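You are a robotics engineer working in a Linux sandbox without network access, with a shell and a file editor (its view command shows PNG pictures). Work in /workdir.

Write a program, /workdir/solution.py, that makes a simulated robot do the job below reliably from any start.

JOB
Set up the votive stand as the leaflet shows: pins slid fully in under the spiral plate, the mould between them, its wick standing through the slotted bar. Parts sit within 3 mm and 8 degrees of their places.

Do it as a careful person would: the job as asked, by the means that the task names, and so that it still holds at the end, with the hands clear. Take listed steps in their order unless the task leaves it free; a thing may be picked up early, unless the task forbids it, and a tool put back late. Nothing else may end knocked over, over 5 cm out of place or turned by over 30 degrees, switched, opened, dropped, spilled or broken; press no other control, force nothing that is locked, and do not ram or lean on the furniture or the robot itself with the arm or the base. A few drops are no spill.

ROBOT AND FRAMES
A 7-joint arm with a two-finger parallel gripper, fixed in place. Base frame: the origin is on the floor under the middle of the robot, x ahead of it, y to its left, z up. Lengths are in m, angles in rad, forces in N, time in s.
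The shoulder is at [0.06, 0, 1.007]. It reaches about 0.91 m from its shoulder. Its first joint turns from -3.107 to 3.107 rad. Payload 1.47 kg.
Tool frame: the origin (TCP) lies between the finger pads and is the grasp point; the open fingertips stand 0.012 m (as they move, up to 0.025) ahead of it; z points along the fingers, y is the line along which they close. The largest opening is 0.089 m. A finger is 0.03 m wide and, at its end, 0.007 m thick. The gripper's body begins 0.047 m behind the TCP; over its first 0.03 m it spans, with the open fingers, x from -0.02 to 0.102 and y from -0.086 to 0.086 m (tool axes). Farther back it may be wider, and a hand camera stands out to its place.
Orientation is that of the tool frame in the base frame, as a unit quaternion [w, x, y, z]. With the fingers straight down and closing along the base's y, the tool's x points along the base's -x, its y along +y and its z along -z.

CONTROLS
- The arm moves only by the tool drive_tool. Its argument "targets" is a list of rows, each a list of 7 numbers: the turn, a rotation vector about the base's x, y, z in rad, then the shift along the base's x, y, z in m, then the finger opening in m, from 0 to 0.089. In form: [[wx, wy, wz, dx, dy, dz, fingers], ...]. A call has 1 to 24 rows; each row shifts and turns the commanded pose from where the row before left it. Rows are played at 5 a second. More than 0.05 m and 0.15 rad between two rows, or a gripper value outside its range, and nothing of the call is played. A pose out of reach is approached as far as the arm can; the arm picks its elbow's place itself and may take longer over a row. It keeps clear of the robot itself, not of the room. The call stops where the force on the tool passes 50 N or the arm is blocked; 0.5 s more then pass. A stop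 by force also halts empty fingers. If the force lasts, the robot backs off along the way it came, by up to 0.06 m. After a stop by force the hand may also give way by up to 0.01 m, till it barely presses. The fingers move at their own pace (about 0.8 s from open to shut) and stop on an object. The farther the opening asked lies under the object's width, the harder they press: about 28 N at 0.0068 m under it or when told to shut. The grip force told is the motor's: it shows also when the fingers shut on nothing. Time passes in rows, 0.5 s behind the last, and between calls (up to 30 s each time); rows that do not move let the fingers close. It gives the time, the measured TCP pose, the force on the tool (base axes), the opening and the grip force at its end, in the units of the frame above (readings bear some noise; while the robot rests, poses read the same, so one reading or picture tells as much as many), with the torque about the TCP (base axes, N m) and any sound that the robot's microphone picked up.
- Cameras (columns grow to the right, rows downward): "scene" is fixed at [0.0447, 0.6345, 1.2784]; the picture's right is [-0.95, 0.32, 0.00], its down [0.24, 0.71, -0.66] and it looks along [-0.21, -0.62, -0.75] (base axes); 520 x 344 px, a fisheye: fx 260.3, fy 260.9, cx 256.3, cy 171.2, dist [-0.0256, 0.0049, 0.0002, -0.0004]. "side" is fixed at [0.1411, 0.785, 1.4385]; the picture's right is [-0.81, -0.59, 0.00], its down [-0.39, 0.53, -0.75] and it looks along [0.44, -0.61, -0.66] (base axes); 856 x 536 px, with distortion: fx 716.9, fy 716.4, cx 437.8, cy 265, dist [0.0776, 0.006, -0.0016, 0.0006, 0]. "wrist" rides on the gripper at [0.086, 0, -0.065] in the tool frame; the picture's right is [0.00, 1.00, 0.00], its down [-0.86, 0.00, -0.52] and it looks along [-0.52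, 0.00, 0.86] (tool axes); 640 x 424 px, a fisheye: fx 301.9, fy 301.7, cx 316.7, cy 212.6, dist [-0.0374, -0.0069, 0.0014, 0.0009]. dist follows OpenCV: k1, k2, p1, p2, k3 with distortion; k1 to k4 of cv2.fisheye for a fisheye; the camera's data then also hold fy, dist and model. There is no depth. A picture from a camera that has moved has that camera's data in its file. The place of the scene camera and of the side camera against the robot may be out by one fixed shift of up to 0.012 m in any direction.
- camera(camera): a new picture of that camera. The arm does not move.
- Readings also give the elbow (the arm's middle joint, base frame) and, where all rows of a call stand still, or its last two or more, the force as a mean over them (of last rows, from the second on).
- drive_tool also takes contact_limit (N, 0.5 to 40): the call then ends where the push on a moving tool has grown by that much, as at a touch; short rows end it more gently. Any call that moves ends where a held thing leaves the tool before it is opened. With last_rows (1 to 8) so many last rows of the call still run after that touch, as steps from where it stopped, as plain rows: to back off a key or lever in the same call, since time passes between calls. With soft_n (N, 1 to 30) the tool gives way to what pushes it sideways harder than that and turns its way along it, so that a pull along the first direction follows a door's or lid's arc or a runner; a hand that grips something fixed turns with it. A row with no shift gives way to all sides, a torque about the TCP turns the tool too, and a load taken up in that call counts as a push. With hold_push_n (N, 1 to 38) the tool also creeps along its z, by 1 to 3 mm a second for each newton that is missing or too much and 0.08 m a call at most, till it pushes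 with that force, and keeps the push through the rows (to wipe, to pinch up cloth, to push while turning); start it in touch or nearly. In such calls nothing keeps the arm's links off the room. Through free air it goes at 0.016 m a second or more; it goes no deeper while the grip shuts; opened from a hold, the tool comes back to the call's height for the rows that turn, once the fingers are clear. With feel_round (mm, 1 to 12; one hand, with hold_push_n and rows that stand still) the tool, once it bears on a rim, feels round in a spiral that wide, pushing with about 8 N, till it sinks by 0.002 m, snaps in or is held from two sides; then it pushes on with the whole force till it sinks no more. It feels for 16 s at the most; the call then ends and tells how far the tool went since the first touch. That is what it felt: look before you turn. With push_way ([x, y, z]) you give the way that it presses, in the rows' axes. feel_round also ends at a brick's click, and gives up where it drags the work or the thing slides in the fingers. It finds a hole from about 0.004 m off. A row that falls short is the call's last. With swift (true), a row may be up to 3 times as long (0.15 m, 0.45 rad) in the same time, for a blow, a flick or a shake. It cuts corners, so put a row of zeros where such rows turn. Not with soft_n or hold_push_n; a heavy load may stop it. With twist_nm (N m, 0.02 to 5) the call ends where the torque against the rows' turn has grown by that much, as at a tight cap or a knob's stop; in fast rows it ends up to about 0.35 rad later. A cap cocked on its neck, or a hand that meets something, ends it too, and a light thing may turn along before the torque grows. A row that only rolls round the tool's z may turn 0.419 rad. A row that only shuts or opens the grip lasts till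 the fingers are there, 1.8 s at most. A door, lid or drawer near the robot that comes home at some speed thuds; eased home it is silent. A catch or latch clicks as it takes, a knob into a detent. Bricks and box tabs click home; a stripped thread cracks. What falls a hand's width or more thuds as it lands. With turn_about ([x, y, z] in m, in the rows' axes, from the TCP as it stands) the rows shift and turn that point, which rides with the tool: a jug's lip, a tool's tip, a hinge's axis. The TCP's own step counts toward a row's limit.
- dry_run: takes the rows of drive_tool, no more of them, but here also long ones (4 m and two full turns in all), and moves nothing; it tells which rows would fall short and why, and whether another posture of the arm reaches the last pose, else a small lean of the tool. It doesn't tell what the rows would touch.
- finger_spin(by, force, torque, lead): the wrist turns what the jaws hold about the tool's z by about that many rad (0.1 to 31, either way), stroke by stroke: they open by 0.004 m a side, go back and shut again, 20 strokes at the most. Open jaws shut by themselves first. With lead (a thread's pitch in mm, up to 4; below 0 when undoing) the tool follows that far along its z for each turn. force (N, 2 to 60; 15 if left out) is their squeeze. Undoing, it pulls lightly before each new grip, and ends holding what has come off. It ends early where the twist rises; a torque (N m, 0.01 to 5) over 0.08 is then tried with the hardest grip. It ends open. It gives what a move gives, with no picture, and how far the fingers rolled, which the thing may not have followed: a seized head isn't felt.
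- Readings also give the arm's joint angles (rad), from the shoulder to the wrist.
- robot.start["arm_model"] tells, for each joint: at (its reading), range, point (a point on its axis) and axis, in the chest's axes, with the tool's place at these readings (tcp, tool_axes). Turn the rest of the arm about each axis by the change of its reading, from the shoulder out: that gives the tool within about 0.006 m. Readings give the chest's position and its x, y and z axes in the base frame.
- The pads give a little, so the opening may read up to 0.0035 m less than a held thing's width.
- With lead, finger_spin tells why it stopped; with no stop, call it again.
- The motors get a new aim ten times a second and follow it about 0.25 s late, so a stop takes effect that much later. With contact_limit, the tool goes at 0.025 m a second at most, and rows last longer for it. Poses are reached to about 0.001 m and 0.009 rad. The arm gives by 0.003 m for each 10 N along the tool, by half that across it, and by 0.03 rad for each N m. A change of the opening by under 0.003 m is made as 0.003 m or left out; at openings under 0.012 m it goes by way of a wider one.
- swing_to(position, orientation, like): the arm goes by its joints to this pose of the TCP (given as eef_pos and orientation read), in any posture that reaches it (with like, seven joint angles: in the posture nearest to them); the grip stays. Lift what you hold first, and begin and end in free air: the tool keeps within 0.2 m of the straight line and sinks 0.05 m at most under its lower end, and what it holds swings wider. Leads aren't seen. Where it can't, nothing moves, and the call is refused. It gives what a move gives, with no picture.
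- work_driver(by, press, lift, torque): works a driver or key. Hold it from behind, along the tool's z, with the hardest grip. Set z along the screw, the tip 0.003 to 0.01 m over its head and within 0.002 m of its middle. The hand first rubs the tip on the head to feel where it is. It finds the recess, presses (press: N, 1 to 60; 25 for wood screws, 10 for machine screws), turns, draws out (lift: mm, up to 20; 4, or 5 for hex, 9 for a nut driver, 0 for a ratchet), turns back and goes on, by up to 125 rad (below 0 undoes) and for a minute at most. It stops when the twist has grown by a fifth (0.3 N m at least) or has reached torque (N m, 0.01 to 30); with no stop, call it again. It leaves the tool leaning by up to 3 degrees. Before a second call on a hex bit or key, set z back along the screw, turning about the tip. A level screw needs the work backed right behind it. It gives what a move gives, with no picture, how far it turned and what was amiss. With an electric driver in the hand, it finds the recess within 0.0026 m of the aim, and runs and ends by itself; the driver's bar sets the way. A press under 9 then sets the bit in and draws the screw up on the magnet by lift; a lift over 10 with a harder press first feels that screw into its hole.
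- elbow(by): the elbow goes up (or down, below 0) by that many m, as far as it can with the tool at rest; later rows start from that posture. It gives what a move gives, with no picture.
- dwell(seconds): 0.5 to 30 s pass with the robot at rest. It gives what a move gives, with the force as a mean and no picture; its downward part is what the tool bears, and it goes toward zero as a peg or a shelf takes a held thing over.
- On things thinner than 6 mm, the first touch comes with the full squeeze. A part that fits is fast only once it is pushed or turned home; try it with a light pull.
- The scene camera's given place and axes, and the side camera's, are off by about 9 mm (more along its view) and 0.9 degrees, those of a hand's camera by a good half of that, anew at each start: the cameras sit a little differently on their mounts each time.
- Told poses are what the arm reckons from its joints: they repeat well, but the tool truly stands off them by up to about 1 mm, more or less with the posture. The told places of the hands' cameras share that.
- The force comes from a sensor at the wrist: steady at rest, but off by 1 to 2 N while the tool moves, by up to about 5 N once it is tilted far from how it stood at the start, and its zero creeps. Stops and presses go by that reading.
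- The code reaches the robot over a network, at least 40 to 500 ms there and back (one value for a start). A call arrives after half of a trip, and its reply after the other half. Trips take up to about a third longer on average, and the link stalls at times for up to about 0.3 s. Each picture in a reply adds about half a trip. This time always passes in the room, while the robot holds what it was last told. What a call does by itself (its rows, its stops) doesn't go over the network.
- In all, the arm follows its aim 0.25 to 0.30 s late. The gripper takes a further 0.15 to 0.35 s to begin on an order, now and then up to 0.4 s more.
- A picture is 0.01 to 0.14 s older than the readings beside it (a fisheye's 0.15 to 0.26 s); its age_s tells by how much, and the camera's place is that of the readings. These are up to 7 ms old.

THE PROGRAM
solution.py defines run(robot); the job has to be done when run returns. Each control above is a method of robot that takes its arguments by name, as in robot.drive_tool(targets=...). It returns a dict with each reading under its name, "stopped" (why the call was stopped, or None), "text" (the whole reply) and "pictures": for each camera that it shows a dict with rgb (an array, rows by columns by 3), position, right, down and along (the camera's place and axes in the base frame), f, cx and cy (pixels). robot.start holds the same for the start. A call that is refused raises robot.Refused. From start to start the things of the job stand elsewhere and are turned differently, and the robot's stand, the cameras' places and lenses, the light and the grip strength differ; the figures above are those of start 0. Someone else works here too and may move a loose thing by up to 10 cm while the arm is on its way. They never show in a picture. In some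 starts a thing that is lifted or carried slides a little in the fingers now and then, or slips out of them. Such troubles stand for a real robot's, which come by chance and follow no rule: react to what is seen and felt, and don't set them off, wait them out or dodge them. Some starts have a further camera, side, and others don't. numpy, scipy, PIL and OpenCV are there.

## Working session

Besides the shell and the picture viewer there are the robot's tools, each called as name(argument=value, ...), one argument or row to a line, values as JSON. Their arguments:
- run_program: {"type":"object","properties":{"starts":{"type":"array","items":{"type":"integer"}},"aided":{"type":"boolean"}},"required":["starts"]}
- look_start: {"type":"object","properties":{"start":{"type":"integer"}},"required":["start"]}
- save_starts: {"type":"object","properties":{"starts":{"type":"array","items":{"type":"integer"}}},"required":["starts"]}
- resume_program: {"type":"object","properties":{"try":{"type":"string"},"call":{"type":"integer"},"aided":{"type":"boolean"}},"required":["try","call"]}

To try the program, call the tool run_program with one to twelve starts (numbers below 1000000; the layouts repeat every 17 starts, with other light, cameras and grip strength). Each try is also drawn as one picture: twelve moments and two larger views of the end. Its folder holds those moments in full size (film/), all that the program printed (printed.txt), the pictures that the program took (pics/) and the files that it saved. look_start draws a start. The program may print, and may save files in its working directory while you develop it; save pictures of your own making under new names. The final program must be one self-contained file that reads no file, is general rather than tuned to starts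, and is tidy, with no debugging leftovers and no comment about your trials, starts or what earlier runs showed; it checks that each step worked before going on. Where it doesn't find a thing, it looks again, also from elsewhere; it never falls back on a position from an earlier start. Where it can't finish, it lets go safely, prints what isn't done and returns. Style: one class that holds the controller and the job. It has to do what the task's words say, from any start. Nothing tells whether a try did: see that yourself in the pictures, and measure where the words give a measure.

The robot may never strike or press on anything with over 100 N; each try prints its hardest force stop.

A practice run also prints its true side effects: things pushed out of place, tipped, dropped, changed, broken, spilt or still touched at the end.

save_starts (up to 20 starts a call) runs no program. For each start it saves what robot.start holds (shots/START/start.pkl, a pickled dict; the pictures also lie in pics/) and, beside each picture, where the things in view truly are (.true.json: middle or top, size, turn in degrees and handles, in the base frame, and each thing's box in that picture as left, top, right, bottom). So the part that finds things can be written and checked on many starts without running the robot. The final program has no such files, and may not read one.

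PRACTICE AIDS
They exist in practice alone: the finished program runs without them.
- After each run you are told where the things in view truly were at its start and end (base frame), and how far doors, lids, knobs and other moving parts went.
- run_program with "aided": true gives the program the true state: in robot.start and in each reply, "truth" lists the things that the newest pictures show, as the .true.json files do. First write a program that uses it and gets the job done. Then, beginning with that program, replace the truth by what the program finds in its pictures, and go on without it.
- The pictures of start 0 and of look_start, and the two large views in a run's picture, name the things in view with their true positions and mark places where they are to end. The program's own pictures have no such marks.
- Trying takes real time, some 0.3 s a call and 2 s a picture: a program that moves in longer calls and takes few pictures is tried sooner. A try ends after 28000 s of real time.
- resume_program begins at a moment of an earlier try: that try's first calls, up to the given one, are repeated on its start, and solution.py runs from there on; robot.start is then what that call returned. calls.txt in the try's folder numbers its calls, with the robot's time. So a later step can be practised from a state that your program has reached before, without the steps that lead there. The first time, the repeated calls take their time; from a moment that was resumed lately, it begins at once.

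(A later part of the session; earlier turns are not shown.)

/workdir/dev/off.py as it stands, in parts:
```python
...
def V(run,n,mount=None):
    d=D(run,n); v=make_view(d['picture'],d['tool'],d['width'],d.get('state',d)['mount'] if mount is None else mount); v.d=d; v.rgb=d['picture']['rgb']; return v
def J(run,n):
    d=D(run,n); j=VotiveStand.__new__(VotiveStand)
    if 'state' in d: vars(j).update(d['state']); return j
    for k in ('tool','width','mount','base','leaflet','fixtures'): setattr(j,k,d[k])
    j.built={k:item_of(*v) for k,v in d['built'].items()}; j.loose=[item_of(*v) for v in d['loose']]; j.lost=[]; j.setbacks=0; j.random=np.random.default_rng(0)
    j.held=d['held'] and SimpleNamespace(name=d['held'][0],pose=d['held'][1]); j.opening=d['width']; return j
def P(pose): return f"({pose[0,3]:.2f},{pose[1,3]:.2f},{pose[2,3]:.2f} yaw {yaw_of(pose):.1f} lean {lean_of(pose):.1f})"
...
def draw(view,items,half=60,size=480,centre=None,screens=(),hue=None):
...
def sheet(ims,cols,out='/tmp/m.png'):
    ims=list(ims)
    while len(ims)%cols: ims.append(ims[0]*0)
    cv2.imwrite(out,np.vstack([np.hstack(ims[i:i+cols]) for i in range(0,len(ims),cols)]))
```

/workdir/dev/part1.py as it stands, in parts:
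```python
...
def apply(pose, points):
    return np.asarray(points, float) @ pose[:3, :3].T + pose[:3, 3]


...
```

run_program(
  starts=[5,6,7,8],
  aided=true,
)

```text
start 5: the program ran to its end; ended at 1016 s after 578 calls; force stops 0; side effects: none; picture: runs/016_start5/film.png
truly, at the start (base frame, m): sliding pin middle [0.444, 0.337, 0.736], turned -125.0 degrees; sliding pin middle [0.531, 0.413, 0.736], turned -52.0 degrees; sliding pin middle [0.73, 0.337, 0.736], turned -49.0 degrees; sliding pin middle [0.622, 0.435, 0.736], turned -113.0 degrees; spiral plate middle [0.488, 0.109, 0.733], turned -139.0 degrees; votive mould middle [0.739, 0.446, 0.745], turned 91.0 degrees; short wooden wick middle [0.722, 0.175, 0.763], turned -90.0 degrees; slotted bar middle [0.722, 0.065, 0.735], turned -90.0 degrees
truly, at the end (base frame, m): sliding pin middle [0.637, 0.332, 0.739], turned 180.0 degrees; sliding pin middle [0.605, 0.301, 0.739], turned -90.0 degrees; sliding pin middle [0.637, 0.269, 0.739], turned 0.0 degrees; sliding pin middle [0.669, 0.3, 0.739], turned -1.0 degrees; spiral plate middle [0.636, 0.292, 0.743], turned -91.0 degrees; votive mould middle [0.486, 0.271, 0.745], turned -22.0 degrees; short wooden wick middle [0.722, 0.175, 0.763], turned -90.0 degrees; slotted bar middle [0.722, 0.065, 0.735], turned -90.0 degrees; votive stand leaflet middle [0.884, 0.379, 0.848], turned -92.0 degrees
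hort.
[1013.0|577] set_fingers 70.0 -> 70.0 force 0.0 F [-0.3, -0.5, 0.9] 
Not done: mould, wick, bar.
                                                                                                                                                                                                                                                                                                                                                                                                                                                                                                                                                                                                                                                                                                                                                                                                                                                                                                                                                                                                                                                                                                                                                                                                                                                                                                                                                                                                                                                                                                                                                                                                                                                                                                                                                                                                                                                                                                                                                                            
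EVENTS +first | +second | +third | !the pin does not go into its place | down | hunt pin l2 z1 t0.93 | REAL-SLIP pin | !the pin slipped from the fingers | hunt pin l1 z1 t0.94 | +fourth | +plate | !the mould is no longer where it was | hunt mould l178 z51 t1.39 | hunt mould l180 z49 t1.37 | down | hunt mould l89 z26 t1.03 | down | hunt mould l180 z50 t1.27 | down | hunt mould l89 z26 t1.10 | down | !the arm fell short | !the arm fell short | maxj3 1.6
missing ['mould', 'wick', 'bar'] cpu 68

start 6: the program ran to its end; ended at 581 s after 371 calls; force stops 0; side effects: none; picture: runs/016_start6/film.png
truly, at the start (base frame, m): sliding pin middle [0.454, 0.274, 0.736], turned -93.0 degrees; sliding pin middle [0.58, 0.3, 0.736], turned -74.0 degrees; sliding pin middle [0.47, 0.316, 0.736], turned -123.0 degrees; sliding pin middle [0.524, 0.343, 0.736], turned 111.0 degrees; spiral plate middle [0.44, 0.06, 0.733], turned -9.0 degrees; votive mould middle [0.643, 0.365, 0.745], turned 103.0 degrees; short wooden wick middle [0.672, 0.075, 0.763], turned -90.0 degrees; slotted bar middle [0.672, -0.035, 0.735], turned -90.0 degrees; votive stand leaflet middle [0.805, 0.088, 0.848], turned -86.0 degrees
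truly, at the end (base frame, m): sliding pin middle [0.619, 0.201, 0.739], turned -90.0 degrees; sliding pin middle [0.587, 0.169, 0.739], turned -88.0 degrees; sliding pin middle [0.587, 0.232, 0.739], turned 179.0 degrees; sliding pin middle [0.555, 0.2, 0.739], turned 92.0 degrees; spiral plate middle [0.586, 0.192, 0.743], turned -92.0 degrees; votive mould middle [0.587, 0.201, 0.761], turned 90.0 degrees; short wooden wick middle [0.588, 0.2, 0.781], turned -90.0 degrees; slotted bar middle [0.588, 0.199, 0.79], turned -90.0 degrees; votive stand leaflet middle [0.805, 0.088, 0.848], turned -86.0 degrees; weight pin middle [0.532, 0.63, 0.754], turned 90.0 degrees
34.8 y-90.2 l0.6) support 0.88
[ 575.0|369]    refine wick [83, 84, 85] (587.3,199.5,741.1 y-90.2 l0.0) -> (588.1,198.4,740.5 y-89.8 l0.7) support 0.98
[ 575.0|369]    refine bar [83, 84, 85] (587.3,199.5,785.1 y-90.2 l0.0) -> (588.1,198.4,784.9 y-90.4 l0.4) support 0.96
[ 575.0|369] inspect first pin:0.21 second pin:0.27 third pin:0.20 fourth pin:0.13 plate:0.29 mould:0.15 wick:0.45 bar:0.53 
[ 576.6|370] set_fingers 40.0 -> 40.2 force 0.1 F [0.2, -0.4, 0.1] 
The votive stand is set up.
                                                                                                                                                                                                                                                                                                                                                                                                                                                                                                                                                                                                                                                                                                                                                                                                                                                                                                                                                                                                                                                                                                                                                                                                                                                                          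                                                                                                                                                                                                                                                                                                                                                                                                                                                                                                                                                                                                                                                                                                  
EVENTS +first | +second | +third | +fourth | +plate | +mould | +wick | +bar | maxj3 1.4
missing [] cpu 24

start 7: the program ran to its end; ended at 593 s after 356 calls; force stops 0; side effects: none; picture: runs/016_start7/film.png
truly, at the start (base frame, m): sliding pin middle [0.42, 0.376, 0.736], turned 63.0 degrees; sliding pin middle [0.508, 0.449, 0.736], turned -72.0 degrees; sliding pin middle [0.504, 0.395, 0.736], turned -129.0 degrees; sliding pin middle [0.47, 0.485, 0.736], turned 48.0 degrees; spiral plate middle [0.488, 0.122, 0.733], turned -74.0 degrees; votive mould middle [0.677, 0.447, 0.745], turned 156.0 degrees; short wooden wick middle [0.672, 0.175, 0.763], turned -90.0 degrees; slotted bar middle [0.672, 0.065, 0.735], turned -90.0 degrees
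truly, at the end (base frame, m): sliding pin middle [0.555, 0.3, 0.739], turned 0.0 degrees; sliding pin middle [0.619, 0.3, 0.739], turned -90.0 degrees; sliding pin middle [0.587, 0.268, 0.739], turned -180.0 degrees; sliding pin middle [0.587, 0.332, 0.739], turned 1.0 degrees; spiral plate middle [0.588, 0.292, 0.743], turned -91.0 degrees; votive mould middle [0.587, 0.3, 0.761], turned 152.0 degrees; short wooden wick middle [0.587, 0.3, 0.781], turned -90.0 degrees; slotted bar middle [0.588, 0.299, 0.79], turned -89.0 degrees; votive stand leaflet middle [0.846, 0.289, 0.848], turned -93.0 degrees
735.1 y-90.1 l0.2) support 0.87
[ 586.5|354]    refine wick [82, 83, 84] (587.3,299.2,741.0 y-90.1 l0.0) -> (587.4,298.5,740.6 y-89.8 l0.8) support 0.99
[ 586.5|354]    refine bar [82, 83, 84] (587.3,299.2,785.0 y-90.1 l0.0) -> (588.3,298.4,785.2 y-89.6 l1.0) support 0.96
[ 586.5|354] inspect first pin:0.14 second pin:0.19 third pin:0.24 fourth pin:0.16 plate:0.32 mould:0.28 wick:0.14 bar:0.49 
[ 588.4|355] set_fingers 40.0 -> 40.0 force 0.2 F [0.3, 0.3, 0.0] 
The votive stand is set up.
                                                                                                                                                                                                                                                                                                                                                                                                                                                                                                                                                                                                                                                                                                                                                                                                                                                                                                                                                                                                                                                                                                                                                                                                                                                                                                                                            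                                                                                                                                                                                                                                                                                                                                                                                                                                                                                                                                                                                                                                
EVENTS +first | +second | +third | +fourth | +plate | +mould | +wick | +bar | maxj3 1.1
missing [] cpu 22

start 8: the program ran to its end; ended at 669 s after 427 calls; force stops 0; side effects: none; picture: runs/016_start8/film.png
truly, at the start (base frame, m): sliding pin middle [0.436, 0.345, 0.736], turned -67.0 degrees; sliding pin middle [0.412, 0.457, 0.736], turned -106.0 degrees; sliding pin middle [0.552, 0.436, 0.736], turned -111.0 degrees; sliding pin middle [0.698, 0.505, 0.736], turned -116.0 degrees; spiral plate middle [0.459, 0.128, 0.733], turned -81.0 degrees; votive mould middle [0.654, 0.444, 0.745], turned 116.0 degrees; short wooden wick middle [0.672, 0.175, 0.763], turned -90.0 degrees; slotted bar middle [0.672, 0.065, 0.735], turned -90.0 degrees
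truly, at the end (base frame, m): sliding pin middle [0.619, 0.3, 0.739], turned 0.0 degrees; sliding pin middle [0.587, 0.332, 0.739], turned 179.0 degrees; sliding pin middle [0.587, 0.268, 0.739], turned -93.0 degrees; sliding pin middle [0.555, 0.3, 0.739], turned 180.0 degrees; spiral plate middle [0.587, 0.292, 0.743], turned -92.0 degrees; votive mould middle [0.587, 0.3, 0.761], turned 113.0 degrees; short wooden wick middle [0.586, 0.299, 0.781], turned -89.0 degrees; slotted bar middle [0.587, 0.299, 0.79], turned -88.0 degrees; votive stand leaflet middle [0.835, 0.388, 0.848], turned -86.0 degrees
 (587.4,300.0,741.1 y-90.0 l0.0) -> (586.9,298.4,740.9 y-89.0 l0.6) support 0.99
[ 662.8|425]    refine bar [98, 99, 100] (587.4,300.0,785.1 y-90.0 l0.0) -> (587.2,298.5,785.3 y-88.0 l0.5) support 0.97
[ 662.8|425] inspect first pin:0.32 second pin:0.16 third pin:0.12 fourth pin:0.25 plate:0.33 mould:0.48 wick:0.56 bar:0.59 
[ 664.4|426] set_fingers 40.0 -> 40.4 force 0.0 F [-0.5, -0.5, -0.5] 
The votive stand is set up.
                                                                                                                                                                                                                                                                                                                                                                                                                                                                                                                                                                                                                                                                                                                                                                                                                                                                                                                                                                                                                                                                                                                                                                                                                                                                                                                                                                                                             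                                                                                                                                                                                                                                                                                                                                                                                                                                                                                                                                                               
EVENTS +first | +second | !the pin does not go into its place | down | hunt pin l1 z1 t0.99 | +third | +fourth | +plate | +mould | +wick | +bar | maxj3 1.1
missing [] cpu 30
```

```bash
cd /workdir; grep -n "TAKE\|!!" runs/016_start5/printed.txt | cut -c1-150; echo; awk '/TAKE pin/{c++} c==4' runs/016_start5/printed.txt | head -42 | cut -c1-190
```

```text
26:[  58.5|36] TAKE pin (729.7,337.5,718.8 y131.8 l0.0)  tool (725.0,333.3,756.9 h41.8 p10.0 r0.0)
55:[ 122.9|76] TAKE pin (622.0,434.6,718.8 y-112.2 l0.0)  tool (619.3,428.1,757.6 h67.8 p0.0 r0.0)
85:[ 190.7|119] TAKE pin (530.0,412.7,718.8 y124.7 l0.0)  tool (524.2,408.7,757.6 h34.7 p0.0 r0.0)
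116:[ 258.5|162] TAKE pin (443.1,336.7,718.8 y144.5 l0.0)  tool (437.4,340.7,757.6 h-35.5 p0.0 r0.0)
178:[ 300.6|191] !! the pin does not go into its place
201:[ 365.2|226] TAKE pin (504.7,263.5,720.3 y18.2 l1.6) stray tool (503.5,270.7,759.0 h-71.8 p0.3 r1.6)
212:[ 387.5|242] !! the pin slipped from the fingers
232:[ 442.0|273] TAKE pin (547.8,308.8,720.0 y13.0 l1.3) stray tool (547.0,316.0,758.7 h-77.0 p0.3 r1.3)
264:[ 505.2|313] TAKE plate (494.4,114.5,718.8 y-138.1 l0.0)  tool (437.1,86.1,752.7 h26.4 p0.0 r0.0)
292:[ 569.0|350] TAKE mould (738.5,446.1,718.8 y63.4 l0.0)  tool (733.6,440.6,772.7 h48.4 p30.0 r0.0)
298:[ 579.2|357] !! the mould is no longer where it was
314:[ 627.9|382] TAKE mould (662.0,395.5,768.3 y2.1 l179.7) stray tool (660.7,394.7,771.4 h33.1 p30.0 r0.0)
343:[ 717.0|430] TAKE mould (498.8,342.0,745.2 y-13.6 l89.4) stray tool (489.8,303.5,760.6 h-103.2 p-30.0 r-0.0)
372:[ 810.3|477] TAKE mould (483.9,301.3,768.4 y-7.9 l179.8) stray tool (484.5,302.6,771.5 h64.5 p-30.0 r-0.0)
401:[ 905.3|526] TAKE mould (508.7,261.1,745.2 y-101.4 l89.4) stray tool (470.1,269.6,760.7 h167.6 p-30.0 r-0.0)
417:[ 972.3|558] !! the arm fell short
419:[ 977.0|560] !! the arm fell short
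421:[ 981.7|562] !! the arm fell short
423:[ 986.0|564] !! the arm fell short
425:[ 990.8|566] !! the arm fell short
427:[ 995.2|568] !! the arm fell short
429:[ 999.2|570] !! the arm fell short
431:[1003.5|572] !! the arm fell short
433:[1007.6|574] !! the arm fell short
435:[1012.0|576] !! the arm fell short

[ 258.5|162] TAKE pin (443.1,336.7,718.8 y144.5 l0.0)  tool (437.4,340.7,757.6 h-35.5 p0.0 r0.0)
[ 262.3|163] set_fingers 22.0 -> 21.6 force 0.1 F [-0.5, -0.4, 0.5] 
[ 266.9|166] look 39 (437.0,340.2,808.2 h-35.7 p0.0 r0.0) w 21.6 J [0.3, 0.4, 0.4, 2.1, -0.2, 0.7, 1.5]
[ 266.9|166]    refine pin [39] (442.1,337.7,718.8 y144.5 l0.0) -> (442.6,337.6,718.8 y145.2 l0.0) support 1.00
[ 269.3|169] look 40 (436.4,341.1,784.2 h-34.9 p-0.0 r-0.1) w 21.6 J [0.4, 0.4, 0.4, 2.1, -0.3, 0.7, 1.5]
[ 269.3|169]    refine pin [40] (442.6,337.6,718.8 y145.2 l0.0) -> (442.4,337.7,718.8 y144.9 l0.0) support 1.00
[ 270.4|170] settle miss [-0.18  0.44  0.11] turn [-0.5  -0.44  0.11] 
[ 272.6|171] drive {'contact_limit': 4} -> (436.4,342.1,757.9 h-35.0 p0.6 r0.2) miss [ 0.1 -0.3  0.3]  F [-0.4, 0.1, 0.6] w 21.6  
[ 274.3|172] set_fingers 0.0 -> 8.0 force 27.9 F [-0.4, 0.1, 0.5] 
[ 276.4|175] look 41 (436.5,342.1,767.0 h-35.0 p0.6 r0.2) w 8.0 J [0.4, 0.5, 0.4, 2.1, -0.3, 0.6, 1.6]
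[ 276.4|175]    refine pin [41] (442.5,337.8,728.1 y144.9 l0.2) -> (442.1,337.7,728.1 y144.3 l0.4) support 0.97
[ 282.0|178] look 42 (637.0,343.2,775.7 h-89.0 p0.8 r-0.3) w 8.0 J [0.5, 0.9, 0.1, 1.2, -0.1, 1.0, 2.1]
[ 282.0|178]    refine pin [42] (637.3,336.0,736.9 y90.3 l0.4) -> (637.3,336.1,736.8 y89.9 l0.3) support 0.19
[ 282.0|178]    refine pin [42] (637.3,338.0,736.9 y90.3 l5.2) -> (637.3,338.4,737.0 y90.4 l5.3) support 0.17
[ 282.0|178]    refine pin [42] (637.4,334.0,736.9 y90.3 l4.9) -> (637.4,333.9,736.9 y89.3 l4.9) support 0.22
[ 282.0|178]    refine pin [42] (637.3,340.0,737.2 y90.3 l10.2) -> (637.1,341.8,737.6 y87.6 l10.7) support 0.09
[ 282.0|178]    refine pin [42] (637.4,332.0,737.2 y90.3 l9.8) -> (637.5,331.9,737.2 y88.6 l9.9) support 0.24
[ 282.0|178]    refine pin [42] (637.2,342.0,737.7 y90.3 l15.2) -> (637.1,343.3,738.1 y90.9 l15.6) support 0.20
[ 282.0|178]    refine pin [42] (637.4,330.1,737.6 y90.3 l14.8) -> (637.5,329.9,737.6 y88.8 l14.9) support 0.22
[ 282.0|178]    refine pin [42] (637.3,336.0,732.9 y90.3 l0.4) -> (637.1,336.2,732.8 y85.0 l0.3) support 0.35
[ 282.0|178]    refine pin [42] (637.3,338.0,732.9 y90.3 l5.2) -> (637.1,338.2,732.9 y84.4 l5.2) support 0.39
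[ 282.0|178]    refine pin [42] (637.4,334.0,732.9 y90.3 l4.9) -> (637.1,334.4,732.8 y85.7 l4.8) support 0.35
[ 282.0|178]    refine pin [42] (637.3,340.0,733.2 y90.3 l10.2) -> (637.1,340.6,733.3 y85.1 l10.3) support 0.35
[ 282.0|178]    refine pin [42] (637.4,332.0,733.2 y90.3 l9.8) -> (637.0,332.5,733.0 y86.4 l9.7) support 0.38
[ 282.0|178]    refine pin [42] (637.2,342.0,733.7 y90.3 l15.2) -> (637.1,343.3,734.0 y85.5 l15.5) support 0.37
[ 282.0|178]    refine pin [42] (637.4,330.1,733.6 y90.3 l14.8) -> (636.8,327.6,733.9 y88.8 l15.4) support 0.60
[ 282.0|178]    refine pin [42] (637.3,336.0,728.9 y90.3 l0.4) -> (636.7,335.5,728.8 y87.9 l0.1) support 0.46
[ 282.0|178]    refine pin [42] (637.3,338.0,728.9 y90.3 l5.2) -> (636.8,337.4,728.9 y87.6 l4.9) support 0.41
[ 282.0|178]    refine pin [42] (637.4,334.0,728.9 y90.3 l4.9) -> (636.6,331.3,729.0 y89.3 l5.7) support 0.70
[ 282.0|178]    refine pin [42] (637.3,340.0,729.2 y90.3 l10.2) -> (636.9,339.2,729.0 y86.4 l9.8) support 0.39
[ 282.0|178]    refine pin [42] (637.4,332.0,729.2 y90.3 l9.8) -> (636.6,330.8,729.3 y89.4 l10.2) support 0.71
[ 282.0|178]    refine pin [42] (637.2,342.0,729.7 y90.3 l15.2) -> (636.9,340.9,729.3 y86.2 l14.8) support 0.40
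[ 282.0|178]    refine pin [42] (637.4,330.1,729.6 y90.3 l14.8) -> (636.7,330.2,729.5 y89.6 l14.8) support 0.71
[ 282.0|178]    refine base [42] (636.4,300.2,718.8 y-89.9 l0.0) -> (636.6,300.4,718.8 y-89.9 l0.0) support 0.95
[ 284.3|180] settle miss [-0.17 -0.21  0.25] turn [0.58 0.62 0.06] 
[ 286.6|181] drive {'contact_limit': 2.5} -> (637.8,342.0,774.8 h-88.2 p-5.4 r0.2) miss [ 0.6 -0.4  9.3] stopped in row 8: F [-0.2, -0.2, 0.4] w 8.0  
[ 288.6|184] look 43 (637.6,341.9,779.7 h-88.2 p-5.4 r0.2) w 8.0 J [0.4, 0.9, 0.2, 1.3, -0.1, 0.9, 2.1]
[ 288.6|184]    refine pin [43] (637.6,335.1,732.0 y90.2 l0.6) -> (636.8,334.7,731.9 y89.6 l0.7) support 0.48
[ 288.6|184]    refine pin [43] (637.6,337.1,732.1 y90.2 l5.5) -> (636.8,336.7,732.0 y89.4 l5.4) support 0.45
[ 288.6|184]    refine pin [43] (637.7,333.1,732.0 y90.2 l4.5) -> (636.8,332.8,732.0 y89.5 l4.6) support 0.52
[ 288.6|184]    refine pin [43] (637.5,339.1,732.4 y90.2 l10.5) -> (636.8,338.7,732.2 y88.6 l10.4) support 0.39
[ 288.6|184]    refine pin [43] (637.7,331.1,732.3 y90.2 l9.5) -> (636.9,328.5,732.4 y89.3 l10.2) support 0.71
```

```bash
cd /workdir; awk '/TAKE pin/{c++} c==3' runs/016_start8/printed.txt | head -40 | grep -v look | cut -c1-190; echo; awk '/TAKE mould/{c++} c==1' runs/016_start5/printed.txt | head -30 | cut -c1-190
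```

```text
[ 177.3|116] TAKE pin (698.6,505.1,719.1 y65.6 l0.0)  tool (696.2,499.7,758.4 h65.6 p30.0 r0.0)
[ 180.7|117] set_fingers 22.0 -> 21.6 force 0.0 F [0.1, 0.1, 0.4] 
[ 185.7|120]    refine pin [30] (698.6,505.1,719.1 y65.6 l0.0) -> (698.3,505.0,719.1 y64.9 l0.0) support 1.00
[ 187.9|123]    refine pin [31] (698.3,505.0,719.1 y64.9 l0.0) -> (698.3,505.0,719.1 y64.7 l0.0) support 1.00
[ 189.6|125] settle miss [-0.4  -0.25 -0.53] turn [ 0.69 -0.   -0.21] 
[ 192.0|126] drive {'contact_limit': 4} -> (696.1,498.8,759.4 h64.3 p30.6 r-0.3) miss [ 0.8 -0.4  1. ]  F [0.6, 0.0, -0.5] w 21.6  
[ 193.6|127] set_fingers 0.0 -> 7.9 force 28.1 F [0.5, 0.1, -0.4] 
[ 195.6|130]    refine pin [32] (698.7,505.2,727.2 y64.7 l0.3) -> (698.5,505.1,727.2 y64.8 l0.4) support 0.80
[ 203.5|134]    refine pin [33] (552.0,300.0,735.0 y-0.1 l0.4) -> (551.0,299.9,735.1 y-0.3 l0.7) support 0.57
[ 203.5|134]    refine pin [33] (549.9,300.0,735.1 y-0.1 l5.2) -> (551.0,299.8,735.0 y-0.8 l5.4) support 0.79
[ 203.5|134]    refine pin [33] (554.0,300.0,735.1 y-0.1 l4.9) -> (552.9,300.0,735.1 y-0.5 l4.5) support 0.50
[ 203.5|134]    refine pin [33] (548.0,300.0,735.4 y-0.1 l10.2) -> (546.0,300.2,735.8 y-0.1 l10.3) support 0.33
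[ 203.5|134]    refine pin [33] (555.9,300.0,735.4 y-0.1 l9.8) -> (557.2,300.0,735.6 y0.1 l10.0) support 0.53
[ 203.5|134]    refine pin [33] (546.0,300.0,735.8 y-0.1 l15.2) -> (547.2,300.1,735.5 y-0.6 l14.6) support 0.61
[ 203.5|134]    refine pin [33] (557.9,300.0,735.8 y-0.1 l14.8) -> (557.4,300.0,735.7 y0.2 l14.5) support 0.60
[ 203.5|134]    refine pin [33] (552.0,300.0,731.0 y-0.1 l0.4) -> (550.2,300.0,731.1 y-0.4 l0.9) support 0.37
[ 203.5|134]    refine pin [33] (549.9,300.0,731.1 y-0.1 l5.2) -> (550.1,300.1,731.1 y0.2 l5.1) support 0.25
[ 203.5|134]    refine pin [33] (554.0,300.0,731.1 y-0.1 l4.9) -> (555.8,300.7,731.2 y9.6 l5.6) support 0.41
[ 203.5|134]    refine pin [33] (548.0,300.0,731.4 y-0.1 l10.2) -> (549.2,300.9,731.1 y6.5 l8.1) support 0.53
[ 203.5|134]    refine pin [33] (555.9,300.0,731.4 y-0.1 l9.8) -> (556.5,300.1,731.5 y0.6 l10.0) support 0.46
[ 203.5|134]    refine pin [33] (546.0,300.0,731.8 y-0.1 l15.2) -> (546.0,299.9,731.9 y0.2 l14.6) support 0.19
[ 203.5|134]    refine pin [33] (557.9,300.0,731.8 y-0.1 l14.8) -> (556.8,300.1,731.5 y-0.5 l14.3) support 0.48
[ 203.5|134]    refine pin [33] (552.0,300.0,727.0 y-0.1 l0.4) -> (549.4,300.2,727.1 y-0.4 l1.0) support 0.30
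[ 203.5|134]    refine pin [33] (549.9,300.0,727.1 y-0.1 l5.2) -> (549.1,300.9,727.2 y1.0 l4.8) support 0.39
[ 203.5|134]    refine pin [33] (554.0,300.0,727.1 y-0.1 l4.9) -> (555.3,300.8,727.2 y7.3 l5.6) support 0.57
[ 203.5|134]    refine pin [33] (548.0,300.0,727.4 y-0.1 l10.2) -> (549.5,299.8,727.1 y-0.6 l9.8) support 0.96
[ 203.5|134]    refine pin [33] (555.9,300.0,727.4 y-0.1 l9.8) -> (555.8,300.3,727.3 y0.8 l9.9) support 0.52
[ 203.5|134]    refine pin [33] (546.0,300.0,727.8 y-0.1 l15.2) -> (544.9,300.0,728.1 y0.0 l15.8) support 0.11
[ 203.5|134]    refine pin [33] (557.9,300.0,727.8 y-0.1 l14.8) -> (556.2,300.2,727.4 y-0.7 l14.1) support 0.50
[ 203.5|134]    refine base [33] (587.4,300.0,719.1 y-90.0 l0.0) -> (587.5,300.4,719.1 y-90.0 l0.0) support 1.00
[ 205.8|136] settle miss [-0.04  0.24 -0.59] turn [ 0.71 -0.08 -0.11] 
[ 209.0|137] drive {'contact_limit': 2.5} -> (539.9,300.3,765.4 h-0.5 p40.6 r-0.8) miss [0.2 0.2 0.6]  F [-0.1, 0.5, 0.6] w 7.9  
[ 211.3|140]    refine pin [34] (551.8,301.0,731.5 y-0.0 l0.8) -> (551.8,300.9,731.5 y-1.2 l0.8) support 0.96
[ 212.2|141] settle miss [-0.09  0.14  0.43] turn [0.34 0.42 0.53] 
[ 215.6|142] drive {'contact_limit': 2.5} -> (540.4,299.4,765.8 h1.5 p39.8 r-0.5) miss [0.  0.1 0.8]  F [-0.2, 1.1, 0.4] w 7.9  

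[ 569.0|350] TAKE mould (738.5,446.1,718.8 y63.4 l0.0)  tool (733.6,440.6,772.7 h48.4 p30.0 r0.0)
[ 572.0|351] set_fingers 70.0 -> 69.6 force 0.2 F [-0.6, -0.6, 0.9] 
[ 576.8|354] look 85 (733.6,441.0,824.7 h48.5 p29.8 r-0.2) w 69.6 J [0.3, 1.1, 0.5, 1.0, -0.4, 0.6, -0.2]
[ 576.8|354]    refine mould [85] (738.5,446.1,718.8 y63.4 l0.0) -> (738.2,446.3,718.8 y63.4 l0.0) support 0.99
[ 579.2|357] look 86 (733.5,441.1,801.2 h48.5 p29.8 r-0.2) w 69.6 J [0.3, 1.2, 0.5, 1.0, -0.4, 0.6, -0.2]
[ 579.2|357]    refine mould [86] (732.2,445.3,718.8 y63.4 l0.0) -> (732.2,445.3,718.8 y63.4 l0.0) support 0.00
[ 579.2|357] !! the mould is no longer where it was
Setback: the mould is no longer where it was.
[ 580.5|358] set_fingers 70.0 -> 69.6 force 0.1 F [-0.5, -0.1, 0.2] 
[ 583.8|361] look 87 (721.3,435.1,860.3 h33.5 p20.0 r0.2) w 69.6 J [0.4, 1.1, 0.3, 0.7, -0.4, 1.0, 0.1]
[ 583.8|361] HUNT mould [87] [623.0, 331.0, 719.0] [853.0, 561.0, 831.0] -> (663.7,396.6,769.8 y17.1 l177.5) trust 1.39 err [ 0.8 -0.  -0.1] tilt 0 cpu 2
[ 592.6|364] look 88 (645.7,398.1,860.5 h173.2 p0.2 r-0.0) w 69.6 J [0.4, 1.1, 0.6, 0.7, -0.6, 1.4, -2.3]
[ 597.5|367] look 89 (667.1,375.8,860.9 h103.2 p19.9 r-0.2) w 69.6 J [0.1, 1.1, 0.7, 1.0, -0.3, 1.2, -1.2]
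[ 602.1|370] look 90 (646.2,385.3,860.8 h33.3 p20.1 r0.2) w 69.6 J [0.3, 0.7, 0.3, 1.5, -0.3, 0.6, 0.2]
[ 606.9|373] look 91 (646.3,408.3,861.0 h-36.7 p19.7 r-0.2) w 69.6 J [0.8, 0.9, -0.1, 1.0, -0.3, 1.1, 1.4]
[ 611.7|376] look 92 (658.6,379.1,861.5 h-106.6 p0.1 r0.2) w 69.6 J [0.6, 1.1, -0.1, 0.7, 0.1, 1.4, 2.4]
[ 611.7|376] HUNT mould [88, 89, 90, 91, 92] [548.0, 281.0, 719.0] [778.0, 511.0, 831.0] -> (662.0,395.5,768.3 y2.1 l179.7) trust 1.37 err [ 0.1 -0.4 -1.7] tilt 0 cpu 6
[ 623.9|379] look 93 (544.5,229.6,971.9 h-0.3 p20.0 r-0.3) w 69.6 J [0.5, 0.0, 0.0, 2.1, -0.2, 0.7, 0.7]
[ 627.9|382] look 94 (545.2,450.7,973.0 h0.2 p20.0 r0.0) w 69.6 J [0.7, 0.5, 0.1, 1.5, -0.4, 1.0, 1.0]
[ 627.9|382] survey mould(662.0,395.5,768.3 y2.1 l179.7) bar(722.9,63.7,730.8 y90.2 l0.0) wick(722.0,175.0,722.8 y92.7 l0.0) 
[ 627.9|382] plan_fitting mould NONE 
[ 627.9|382] plan_rescue rest cost 73.3 (23.5,-0.0,53.0 h0.0 p-30.0 r0.0) lean 120.3 
```

```bash
cd /workdir; sed -n 401,420p runs/016_start5/printed.txt | cut -c1-200; cat > /tmp/a.py <<'E'
import sys; sys.path.insert(0,'/workdir/dev')
from off import *
ims=[]
for run,n in (((16,5),41),((16,5),42),((16,5),43),((16,5),44),((16,8),32),((16,8),33),((16,8),34),((16,8),35)):
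    v=V(run,n); j=J(run,n); p=j.tool@j.held.pose
    t=min((x for x in v.d['truth'] if x['name']=='sliding pin'),key=lambda x:norm(1000*np.array(x['centre'])-p[:3,3]))
    print(n,P(p),np.round(apply(p,[0,0,16]),1),t)
    ims.append(draw(v,[('pin',p)],45,380))
sheet(ims,4)
E
python3 /tmp/a.py
```

```text
[ 905.3|526] TAKE mould (508.7,261.1,745.2 y-101.4 l89.4) stray tool (470.1,269.6,760.7 h167.6 p-30.0 r-0.0)
[ 908.2|527] set_fingers 70.0 -> 70.0 force 0.1 F [-0.1, -0.1, 0.9] 
[ 917.1|531] look 131 (469.9,269.4,830.3 h167.7 p-30.3 r-0.2) w 70.0 J [0.3, 0.2, 0.3, 2.4, -1.1, 0.5, -1.3]
[ 917.1|531]    refine stray mould [131] (508.7,261.1,745.2 y-101.4 l89.4) -> (509.2,261.7,745.3 y-99.5 l88.3) support 0.60
[ 919.5|534] look 132 (470.7,270.3,807.1 h167.6 p-28.8 r-0.0) w 70.0 J [0.3, 0.2, 0.3, 2.3, -1.1, 0.5, -1.3]
[ 919.5|534]    refine stray mould [132] (509.2,261.7,745.3 y-99.5 l88.3) -> (509.2,261.6,745.3 y-99.4 l88.3) support 0.60
[ 922.3|537] settle miss [ 0.37 -0.39 -0.26] turn [ 0.68  0.06 -0.11] 
[ 925.8|538] drive {'contact_limit': 4} -> (471.7,269.3,761.6 h167.4 p-28.7 r0.7) miss [0.4 0.  0. ]  F [-0.8, 0.0, 1.4] w 70.0  
[ 928.0|539] set_fingers 46.0 -> 49.2 force 12.5 F [-0.8, 0.0, 1.7] 
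[ 947.7|544] drive {'contact_limit': 3} -> (471.2,273.7,758.5 h-12.5 p60.2 r0.1) miss [ 0.1  0.2 10.4] stopped in row 7: F [-0.8, 0.1, 1.5] w 49.2  
[ 949.4|545] set_fingers 70.0 -> 70.0 force 0.1 F [-0.9, -0.1, 1.2] 
[ 951.0|546] set_down (486.8,269.7,719.4 y137.1 l0.4) joints [0.62, 0.899, 0.508, 2.138, 1.255, -1.356, -0.314] (cpu 1.6)
[ 952.1|547] set_fingers 70.0 -> 70.0 force 0.0 F [-0.8, -0.2, 1.3] 
[ 958.3|550] look 133 (481.2,253.2,861.1 h-107.7 p0.2 r-0.0) w 70.0 J [0.1, 0.8, 0.8, 1.4, 2.5, -1.2, -0.3]
[ 962.9|553] look 134 (500.5,258.7,861.5 h-37.8 p-0.4 r0.3) w 70.0 J [0.0, 1.0, 1.1, 1.3, 2.3, -1.3, -1.4]
[ 967.8|556] look 135 (501.0,279.0,861.9 h32.6 p-0.2 r-0.3) w 70.0 J [0.0, 1.2, 1.3, 1.2, 2.1, -1.5, -2.6]
[ 972.3|558] !! the arm fell short
Setback: the arm fell short.
[ 977.0|560] !! the arm fell short
Setback: the arm fell short.
41 (442.50,337.82,728.12 yaw 144.9 lean 0.0) [442.5 337.8 744.1] {'name': 'sliding pin', 'centre': [0.444, 0.337, 0.745], 'size': [0.013, 0.013, 0.032], 'yaw': -125.0, 'tilt': 0, 'foot_top_z': [0.729, 0.761]}
42 (637.06,336.03,736.85 yaw 90.3 lean 0.3) [637.  336.  752.9] {'name': 'sliding pin', 'centre': [0.637, 0.355, 0.746], 'size': [0.013, 0.013, 0.032], 'yaw': 172.0, 'tilt': 1, 'foot_top_z': [0.73, 0.762]}
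43 (636.80,335.09,731.98 yaw 90.2 lean 0.7) [637. 335. 748.] {'name': 'sliding pin', 'centre': [0.637, 0.357, 0.751], 'size': [0.013, 0.013, 0.032], 'yaw': 172.0, 'tilt': 7, 'foot_top_z': [0.734, 0.768]}Traceback (most recent call last):
  File "/tmp/a.py", line 5, in <module>
    v=V(run,n); j=J(run,n); p=j.tool@j.held.pose
                                     ^^^^^^^^^^^
AttributeError: 'NoneType' object has no attribute 'pose'
```

View /tmp/m.png

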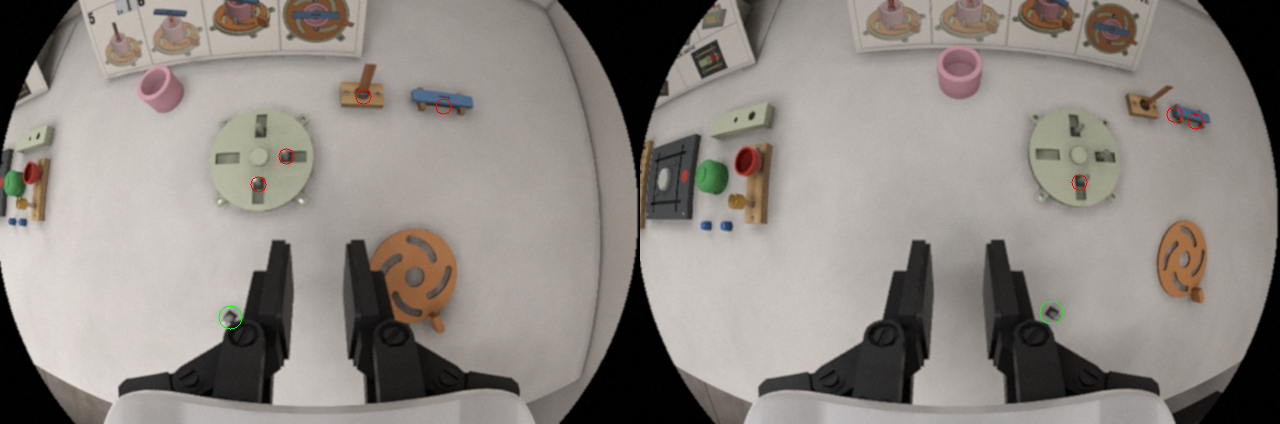

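```bash
cd /workdir; cat > /tmp/a.py <<'E'
import sys; sys.path.insert(0,'/workdir/dev')
from off import *
ims=[]
for run,n in (((16,5),41),((16,5),42),((16,5),43),((16,8),32),((16,8),33),((16,8),34),((16,8),35),((16,8),36)):
    v=V(run,n); j=J(run,n); p=j.tool@j.held.pose
    t=min((x for x in v.d['truth'] if x['name']=='sliding pin'),key=lambda x:norm(1000*np.array(x['centre'])-p[:3,3]))
    print(n,P(p),np.round(apply(p,[0,0,16]),1),t['centre'],t['yaw'],t['tilt'],'in tool',np.round(apply(inv(j.tool),1000*np.array(t['centre'])),1))
    ims.append(draw(v,[('pin',p)],60,380))
sheet(ims,4)
E
python3 /tmp/a.py; awk '/TAKE pin/{c++} c==4' runs/016_start5/printed.txt | grep -v "refine\|look" | head -20 | cut -c1-190;  awk '/TAKE pin/{c++} c==3' runs/016_start8/printed.txt | grep -v "refine\|look" | head -30 | cut -c1-190
```

```text
41 (442.50,337.82,728.12 yaw 144.9 lean 0.0) [442.5 337.8 744.1] [0.444, 0.337, 0.745] -125.0 0 in tool [ 8.8 -0.2 22.1]
42 (637.06,336.03,736.85 yaw 90.3 lean 0.3) [637.  336.  752.9] [0.637, 0.355, 0.746] 172.0 1 in tool [-12.2  -0.   29.5]
43 (636.80,335.09,731.98 yaw 90.2 lean 0.7) [637. 335. 748.] [0.637, 0.357, 0.751] 172.0 7 in tool [-12.4   0.   30. ]
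32 (698.16,505.42,727.25 yaw 64.7 lean 0.0) [698.2 505.4 743.2] [0.698, 0.505, 0.744] -116.0 0 in tool [-6.6 -0.6 23.3]
33 (551.95,300.06,735.05 yaw -0.1 lean 0.4) [552.  300.2 751. ] [0.552, 0.3, 0.752] 180.0 1 in tool [-6.2  0.1 23.3]
34 (551.83,300.85,731.45 yaw -0.0 lean 0.7) [551.8 300.7 747.5] [0.55, 0.301, 0.756] 180.0 10 in tool [-6.5 -0.4 23.6]
35 (551.88,299.76,731.68 yaw 0.5 lean 0.5) [552.  299.7 747.7] [0.551, 0.3, 0.756] -178.0 9 in tool [-6.2 -0.4 24.1]
[ 258.5|162] TAKE pin (443.1,336.7,718.8 y144.5 l0.0)  tool (437.4,340.7,757.6 h-35.5 p0.0 r0.0)
[ 262.3|163] set_fingers 22.0 -> 21.6 force 0.1 F [-0.5, -0.4, 0.5] 
[ 270.4|170] settle miss [-0.18  0.44  0.11] turn [-0.5  -0.44  0.11] 
[ 272.6|171] drive {'contact_limit': 4} -> (436.4,342.1,757.9 h-35.0 p0.6 r0.2) miss [ 0.1 -0.3  0.3]  F [-0.4, 0.1, 0.6] w 21.6  
[ 274.3|172] set_fingers 0.0 -> 8.0 force 27.9 F [-0.4, 0.1, 0.5] 
[ 284.3|180] settle miss [-0.17 -0.21  0.25] turn [0.58 0.62 0.06] 
[ 286.6|181] drive {'contact_limit': 2.5} -> (637.8,342.0,774.8 h-88.2 p-5.4 r0.2) miss [ 0.6 -0.4  9.3] stopped in row 8: F [-0.2, -0.2, 0.4] w 8.0  
[ 293.3|189] settle miss [-0.28 -0.03 -0.28] turn [-0.07  0.81  0.34] 
[ 296.4|190] drive {'contact_limit': 2.5} -> (636.7,345.1,775.1 h-87.3 p-5.6 r0.4) miss [0.1 0.1 5.4] stopped in row 12 F [0.1, 0.2, 0.9] w 8.0  
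[ 296.4|190] feel_in True over 1.42 
[ 300.6|191] drive {'contact_limit': 3} -> (636.7,335.8,774.9 h-87.3 p-5.6 r0.4) miss [-0.  -0.3 -0.2]  F [-0.4, 0.0, 0.4] w 8.0  
[ 300.6|191] !! the pin does not go into its place
Setback: the pin does not go into its place.
[ 308.4|193] drive {'contact_limit': 3} -> (512.8,249.1,765.3 h-62.1 p-4.9 r0.1) miss [0.5 0.3 4.6] stopped in row 12 F [-0.5, -0.3, 0.5] w 8.0  
[ 309.8|194] set_fingers 22.0 -> 22.0 force 0.1 F [-0.2, 0.0, 0.0] 
[ 311.5|195] set_down (516.4,239.9,713.6 y115.6 l0.9) joints [0.19, 0.408, 0.298, 2.046, -0.049, 0.709, 1.588] 
[ 312.6|196] set_fingers 22.0 -> 22.0 force 0.0 F [-0.4, 0.2, -0.1] 
[ 336.7|211] HUNT pin [44, 45, 46, 47, 48] [446.0, 170.0, 719.0] [586.0, 310.0, 779.0] -> (504.7,263.5,720.3 y18.2 l1.6) trust 0.93 err [ 0.1 -0.3  0.3] tilt 0 cpu 3
[ 355.3|220] inspect first pin:0.18 second pin:0.25 third pin:0.14 
[ 365.2|226] survey pin(504.7,263.5,720.3 y18.2 l1.6) bar(722.9,63.7,730.8 y90.5 l0.0) wick(722.2,174.7,722.8 y93.6 l0.0) mould(738.4,446.3,718.8 y63.4 l0.0) plate(494.6,114.4,718.8 y-138.2 
[ 177.3|116] TAKE pin (698.6,505.1,719.1 y65.6 l0.0)  tool (696.2,499.7,758.4 h65.6 p30.0 r0.0)
[ 180.7|117] set_fingers 22.0 -> 21.6 force 0.0 F [0.1, 0.1, 0.4] 
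[ 189.6|125] settle miss [-0.4  -0.25 -0.53] turn [ 0.69 -0.   -0.21] 
[ 192.0|126] drive {'contact_limit': 4} -> (696.1,498.8,759.4 h64.3 p30.6 r-0.3) miss [ 0.8 -0.4  1. ]  F [0.6, 0.0, -0.5] w 21.6  
[ 193.6|127] set_fingers 0.0 -> 7.9 force 28.1 F [0.5, 0.1, -0.4] 
[ 205.8|136] settle miss [-0.04  0.24 -0.59] turn [ 0.71 -0.08 -0.11] 
[ 209.0|137] drive {'contact_limit': 2.5} -> (539.9,300.3,765.4 h-0.5 p40.6 r-0.8) miss [0.2 0.2 0.6]  F [-0.1, 0.5, 0.6] w 7.9  
[ 212.2|141] settle miss [-0.09  0.14  0.43] turn [0.34 0.42 0.53] 
[ 215.6|142] drive {'contact_limit': 2.5} -> (540.4,299.4,765.8 h1.5 p39.8 r-0.5) miss [0.  0.1 0.8]  F [-0.2, 1.1, 0.4] w 7.9  
[ 220.3|148] settle miss [ 0.18 -0.11 -0.38] turn [-0.2   0.48 -0.24] 
[ 223.4|149] drive {'contact_limit': 2.5} -> (540.6,300.5,767.8 h1.0 p39.3 r0.1) miss [-0.2 -0.4  2.7] stopped in row 13 F [0.2, -0.2, 0.4] w 7.9  
[ 223.4|149] feel_in True over -1.28 
[ 227.6|150] drive {'contact_limit': 3} -> (549.7,300.7,767.9 h0.8 p39.3 r-0.1) miss [0.1 0.2 0.1]  F [-0.4, 0.5, 1.2] w 7.9  
[ 227.6|150] !! the pin does not go into its place
Setback: the pin does not go into its place.
[ 233.8|152] drive {'contact_limit': 3} -> (455.0,302.1,758.6 h-8.3 p39.8 r0.4) miss [-0.3  0.8  2.6] stopped in row 11 F [-0.1, 0.4, 1.5] w 7.9  
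[ 235.2|153] set_fingers 22.0 -> 21.6 force 0.1 F [-0.1, 0.3, 0.9] 
[ 236.8|154] set_down (466.6,299.9,711.8 y-9.9 l0.5) joints [0.953, 0.3, -0.183, 2.323, -1.426, 0.497, 2.232] 
[ 237.8|155] set_fingers 22.0 -> 21.6 force 0.1 F [-0.1, 0.5, 0.8] 
[ 262.3|170] HUNT pin [36, 37, 38, 39, 40] [397.0, 230.0, 719.0] [537.0, 370.0, 779.0] -> (467.9,299.7,720.5 y81.5 l1.5) trust 0.99 err [-0.3 -0.6  0.5] tilt 0 cpu 3
[ 280.7|179] inspect first pin:0.30 second pin:0.14 
[ 290.1|185] survey pin(467.9,299.7,720.5 y81.5 l1.5) bar(673.1,63.8,731.1 y90.5 l0.0) wick(672.5,175.0,723.1 y91.2 l0.0) mould(654.2,444.0,719.1 y59.0 l0.0) plate(458.4,136.5,719.1 y-80.8 l
[ 290.1|185] plan_fitting third pin place (548.9,299.9,760.9 h0.0 p0.0 r0.0) Traceback (most recent call last):
  File "/tmp/a.py", line 5, in <module>
    v=V(run,n); j=J(run,n); p=j.tool@j.held.pose
                                     ^^^^^^^^^^^
AttributeError: 'NoneType' object has no attribute 'pose'
```

View /tmp/m.png

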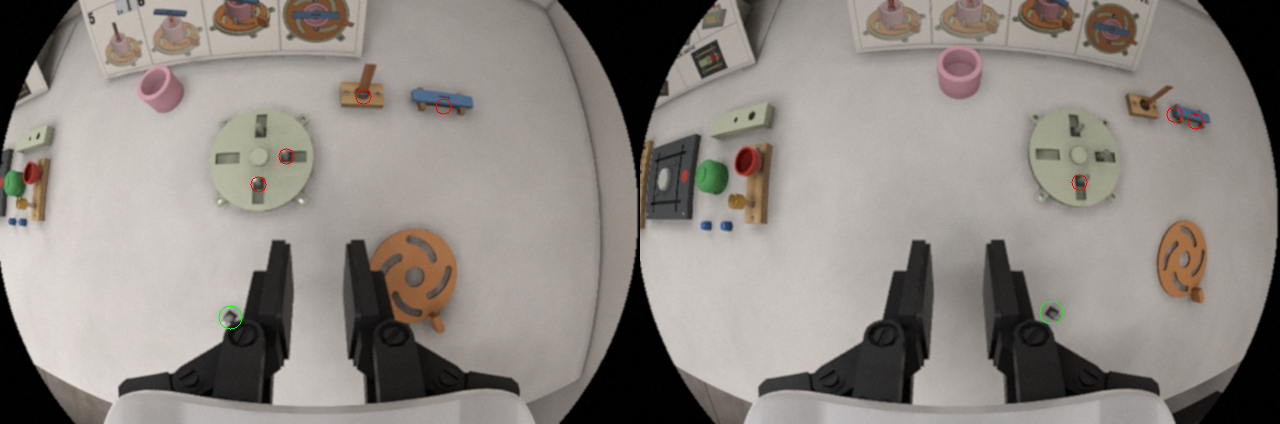

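```bash
cd /workdir; sed -i 's/,((16,8),36))/)/' /tmp/a.py; python3 /tmp/a.py >/dev/null && echo ok
```

```text
ok
```

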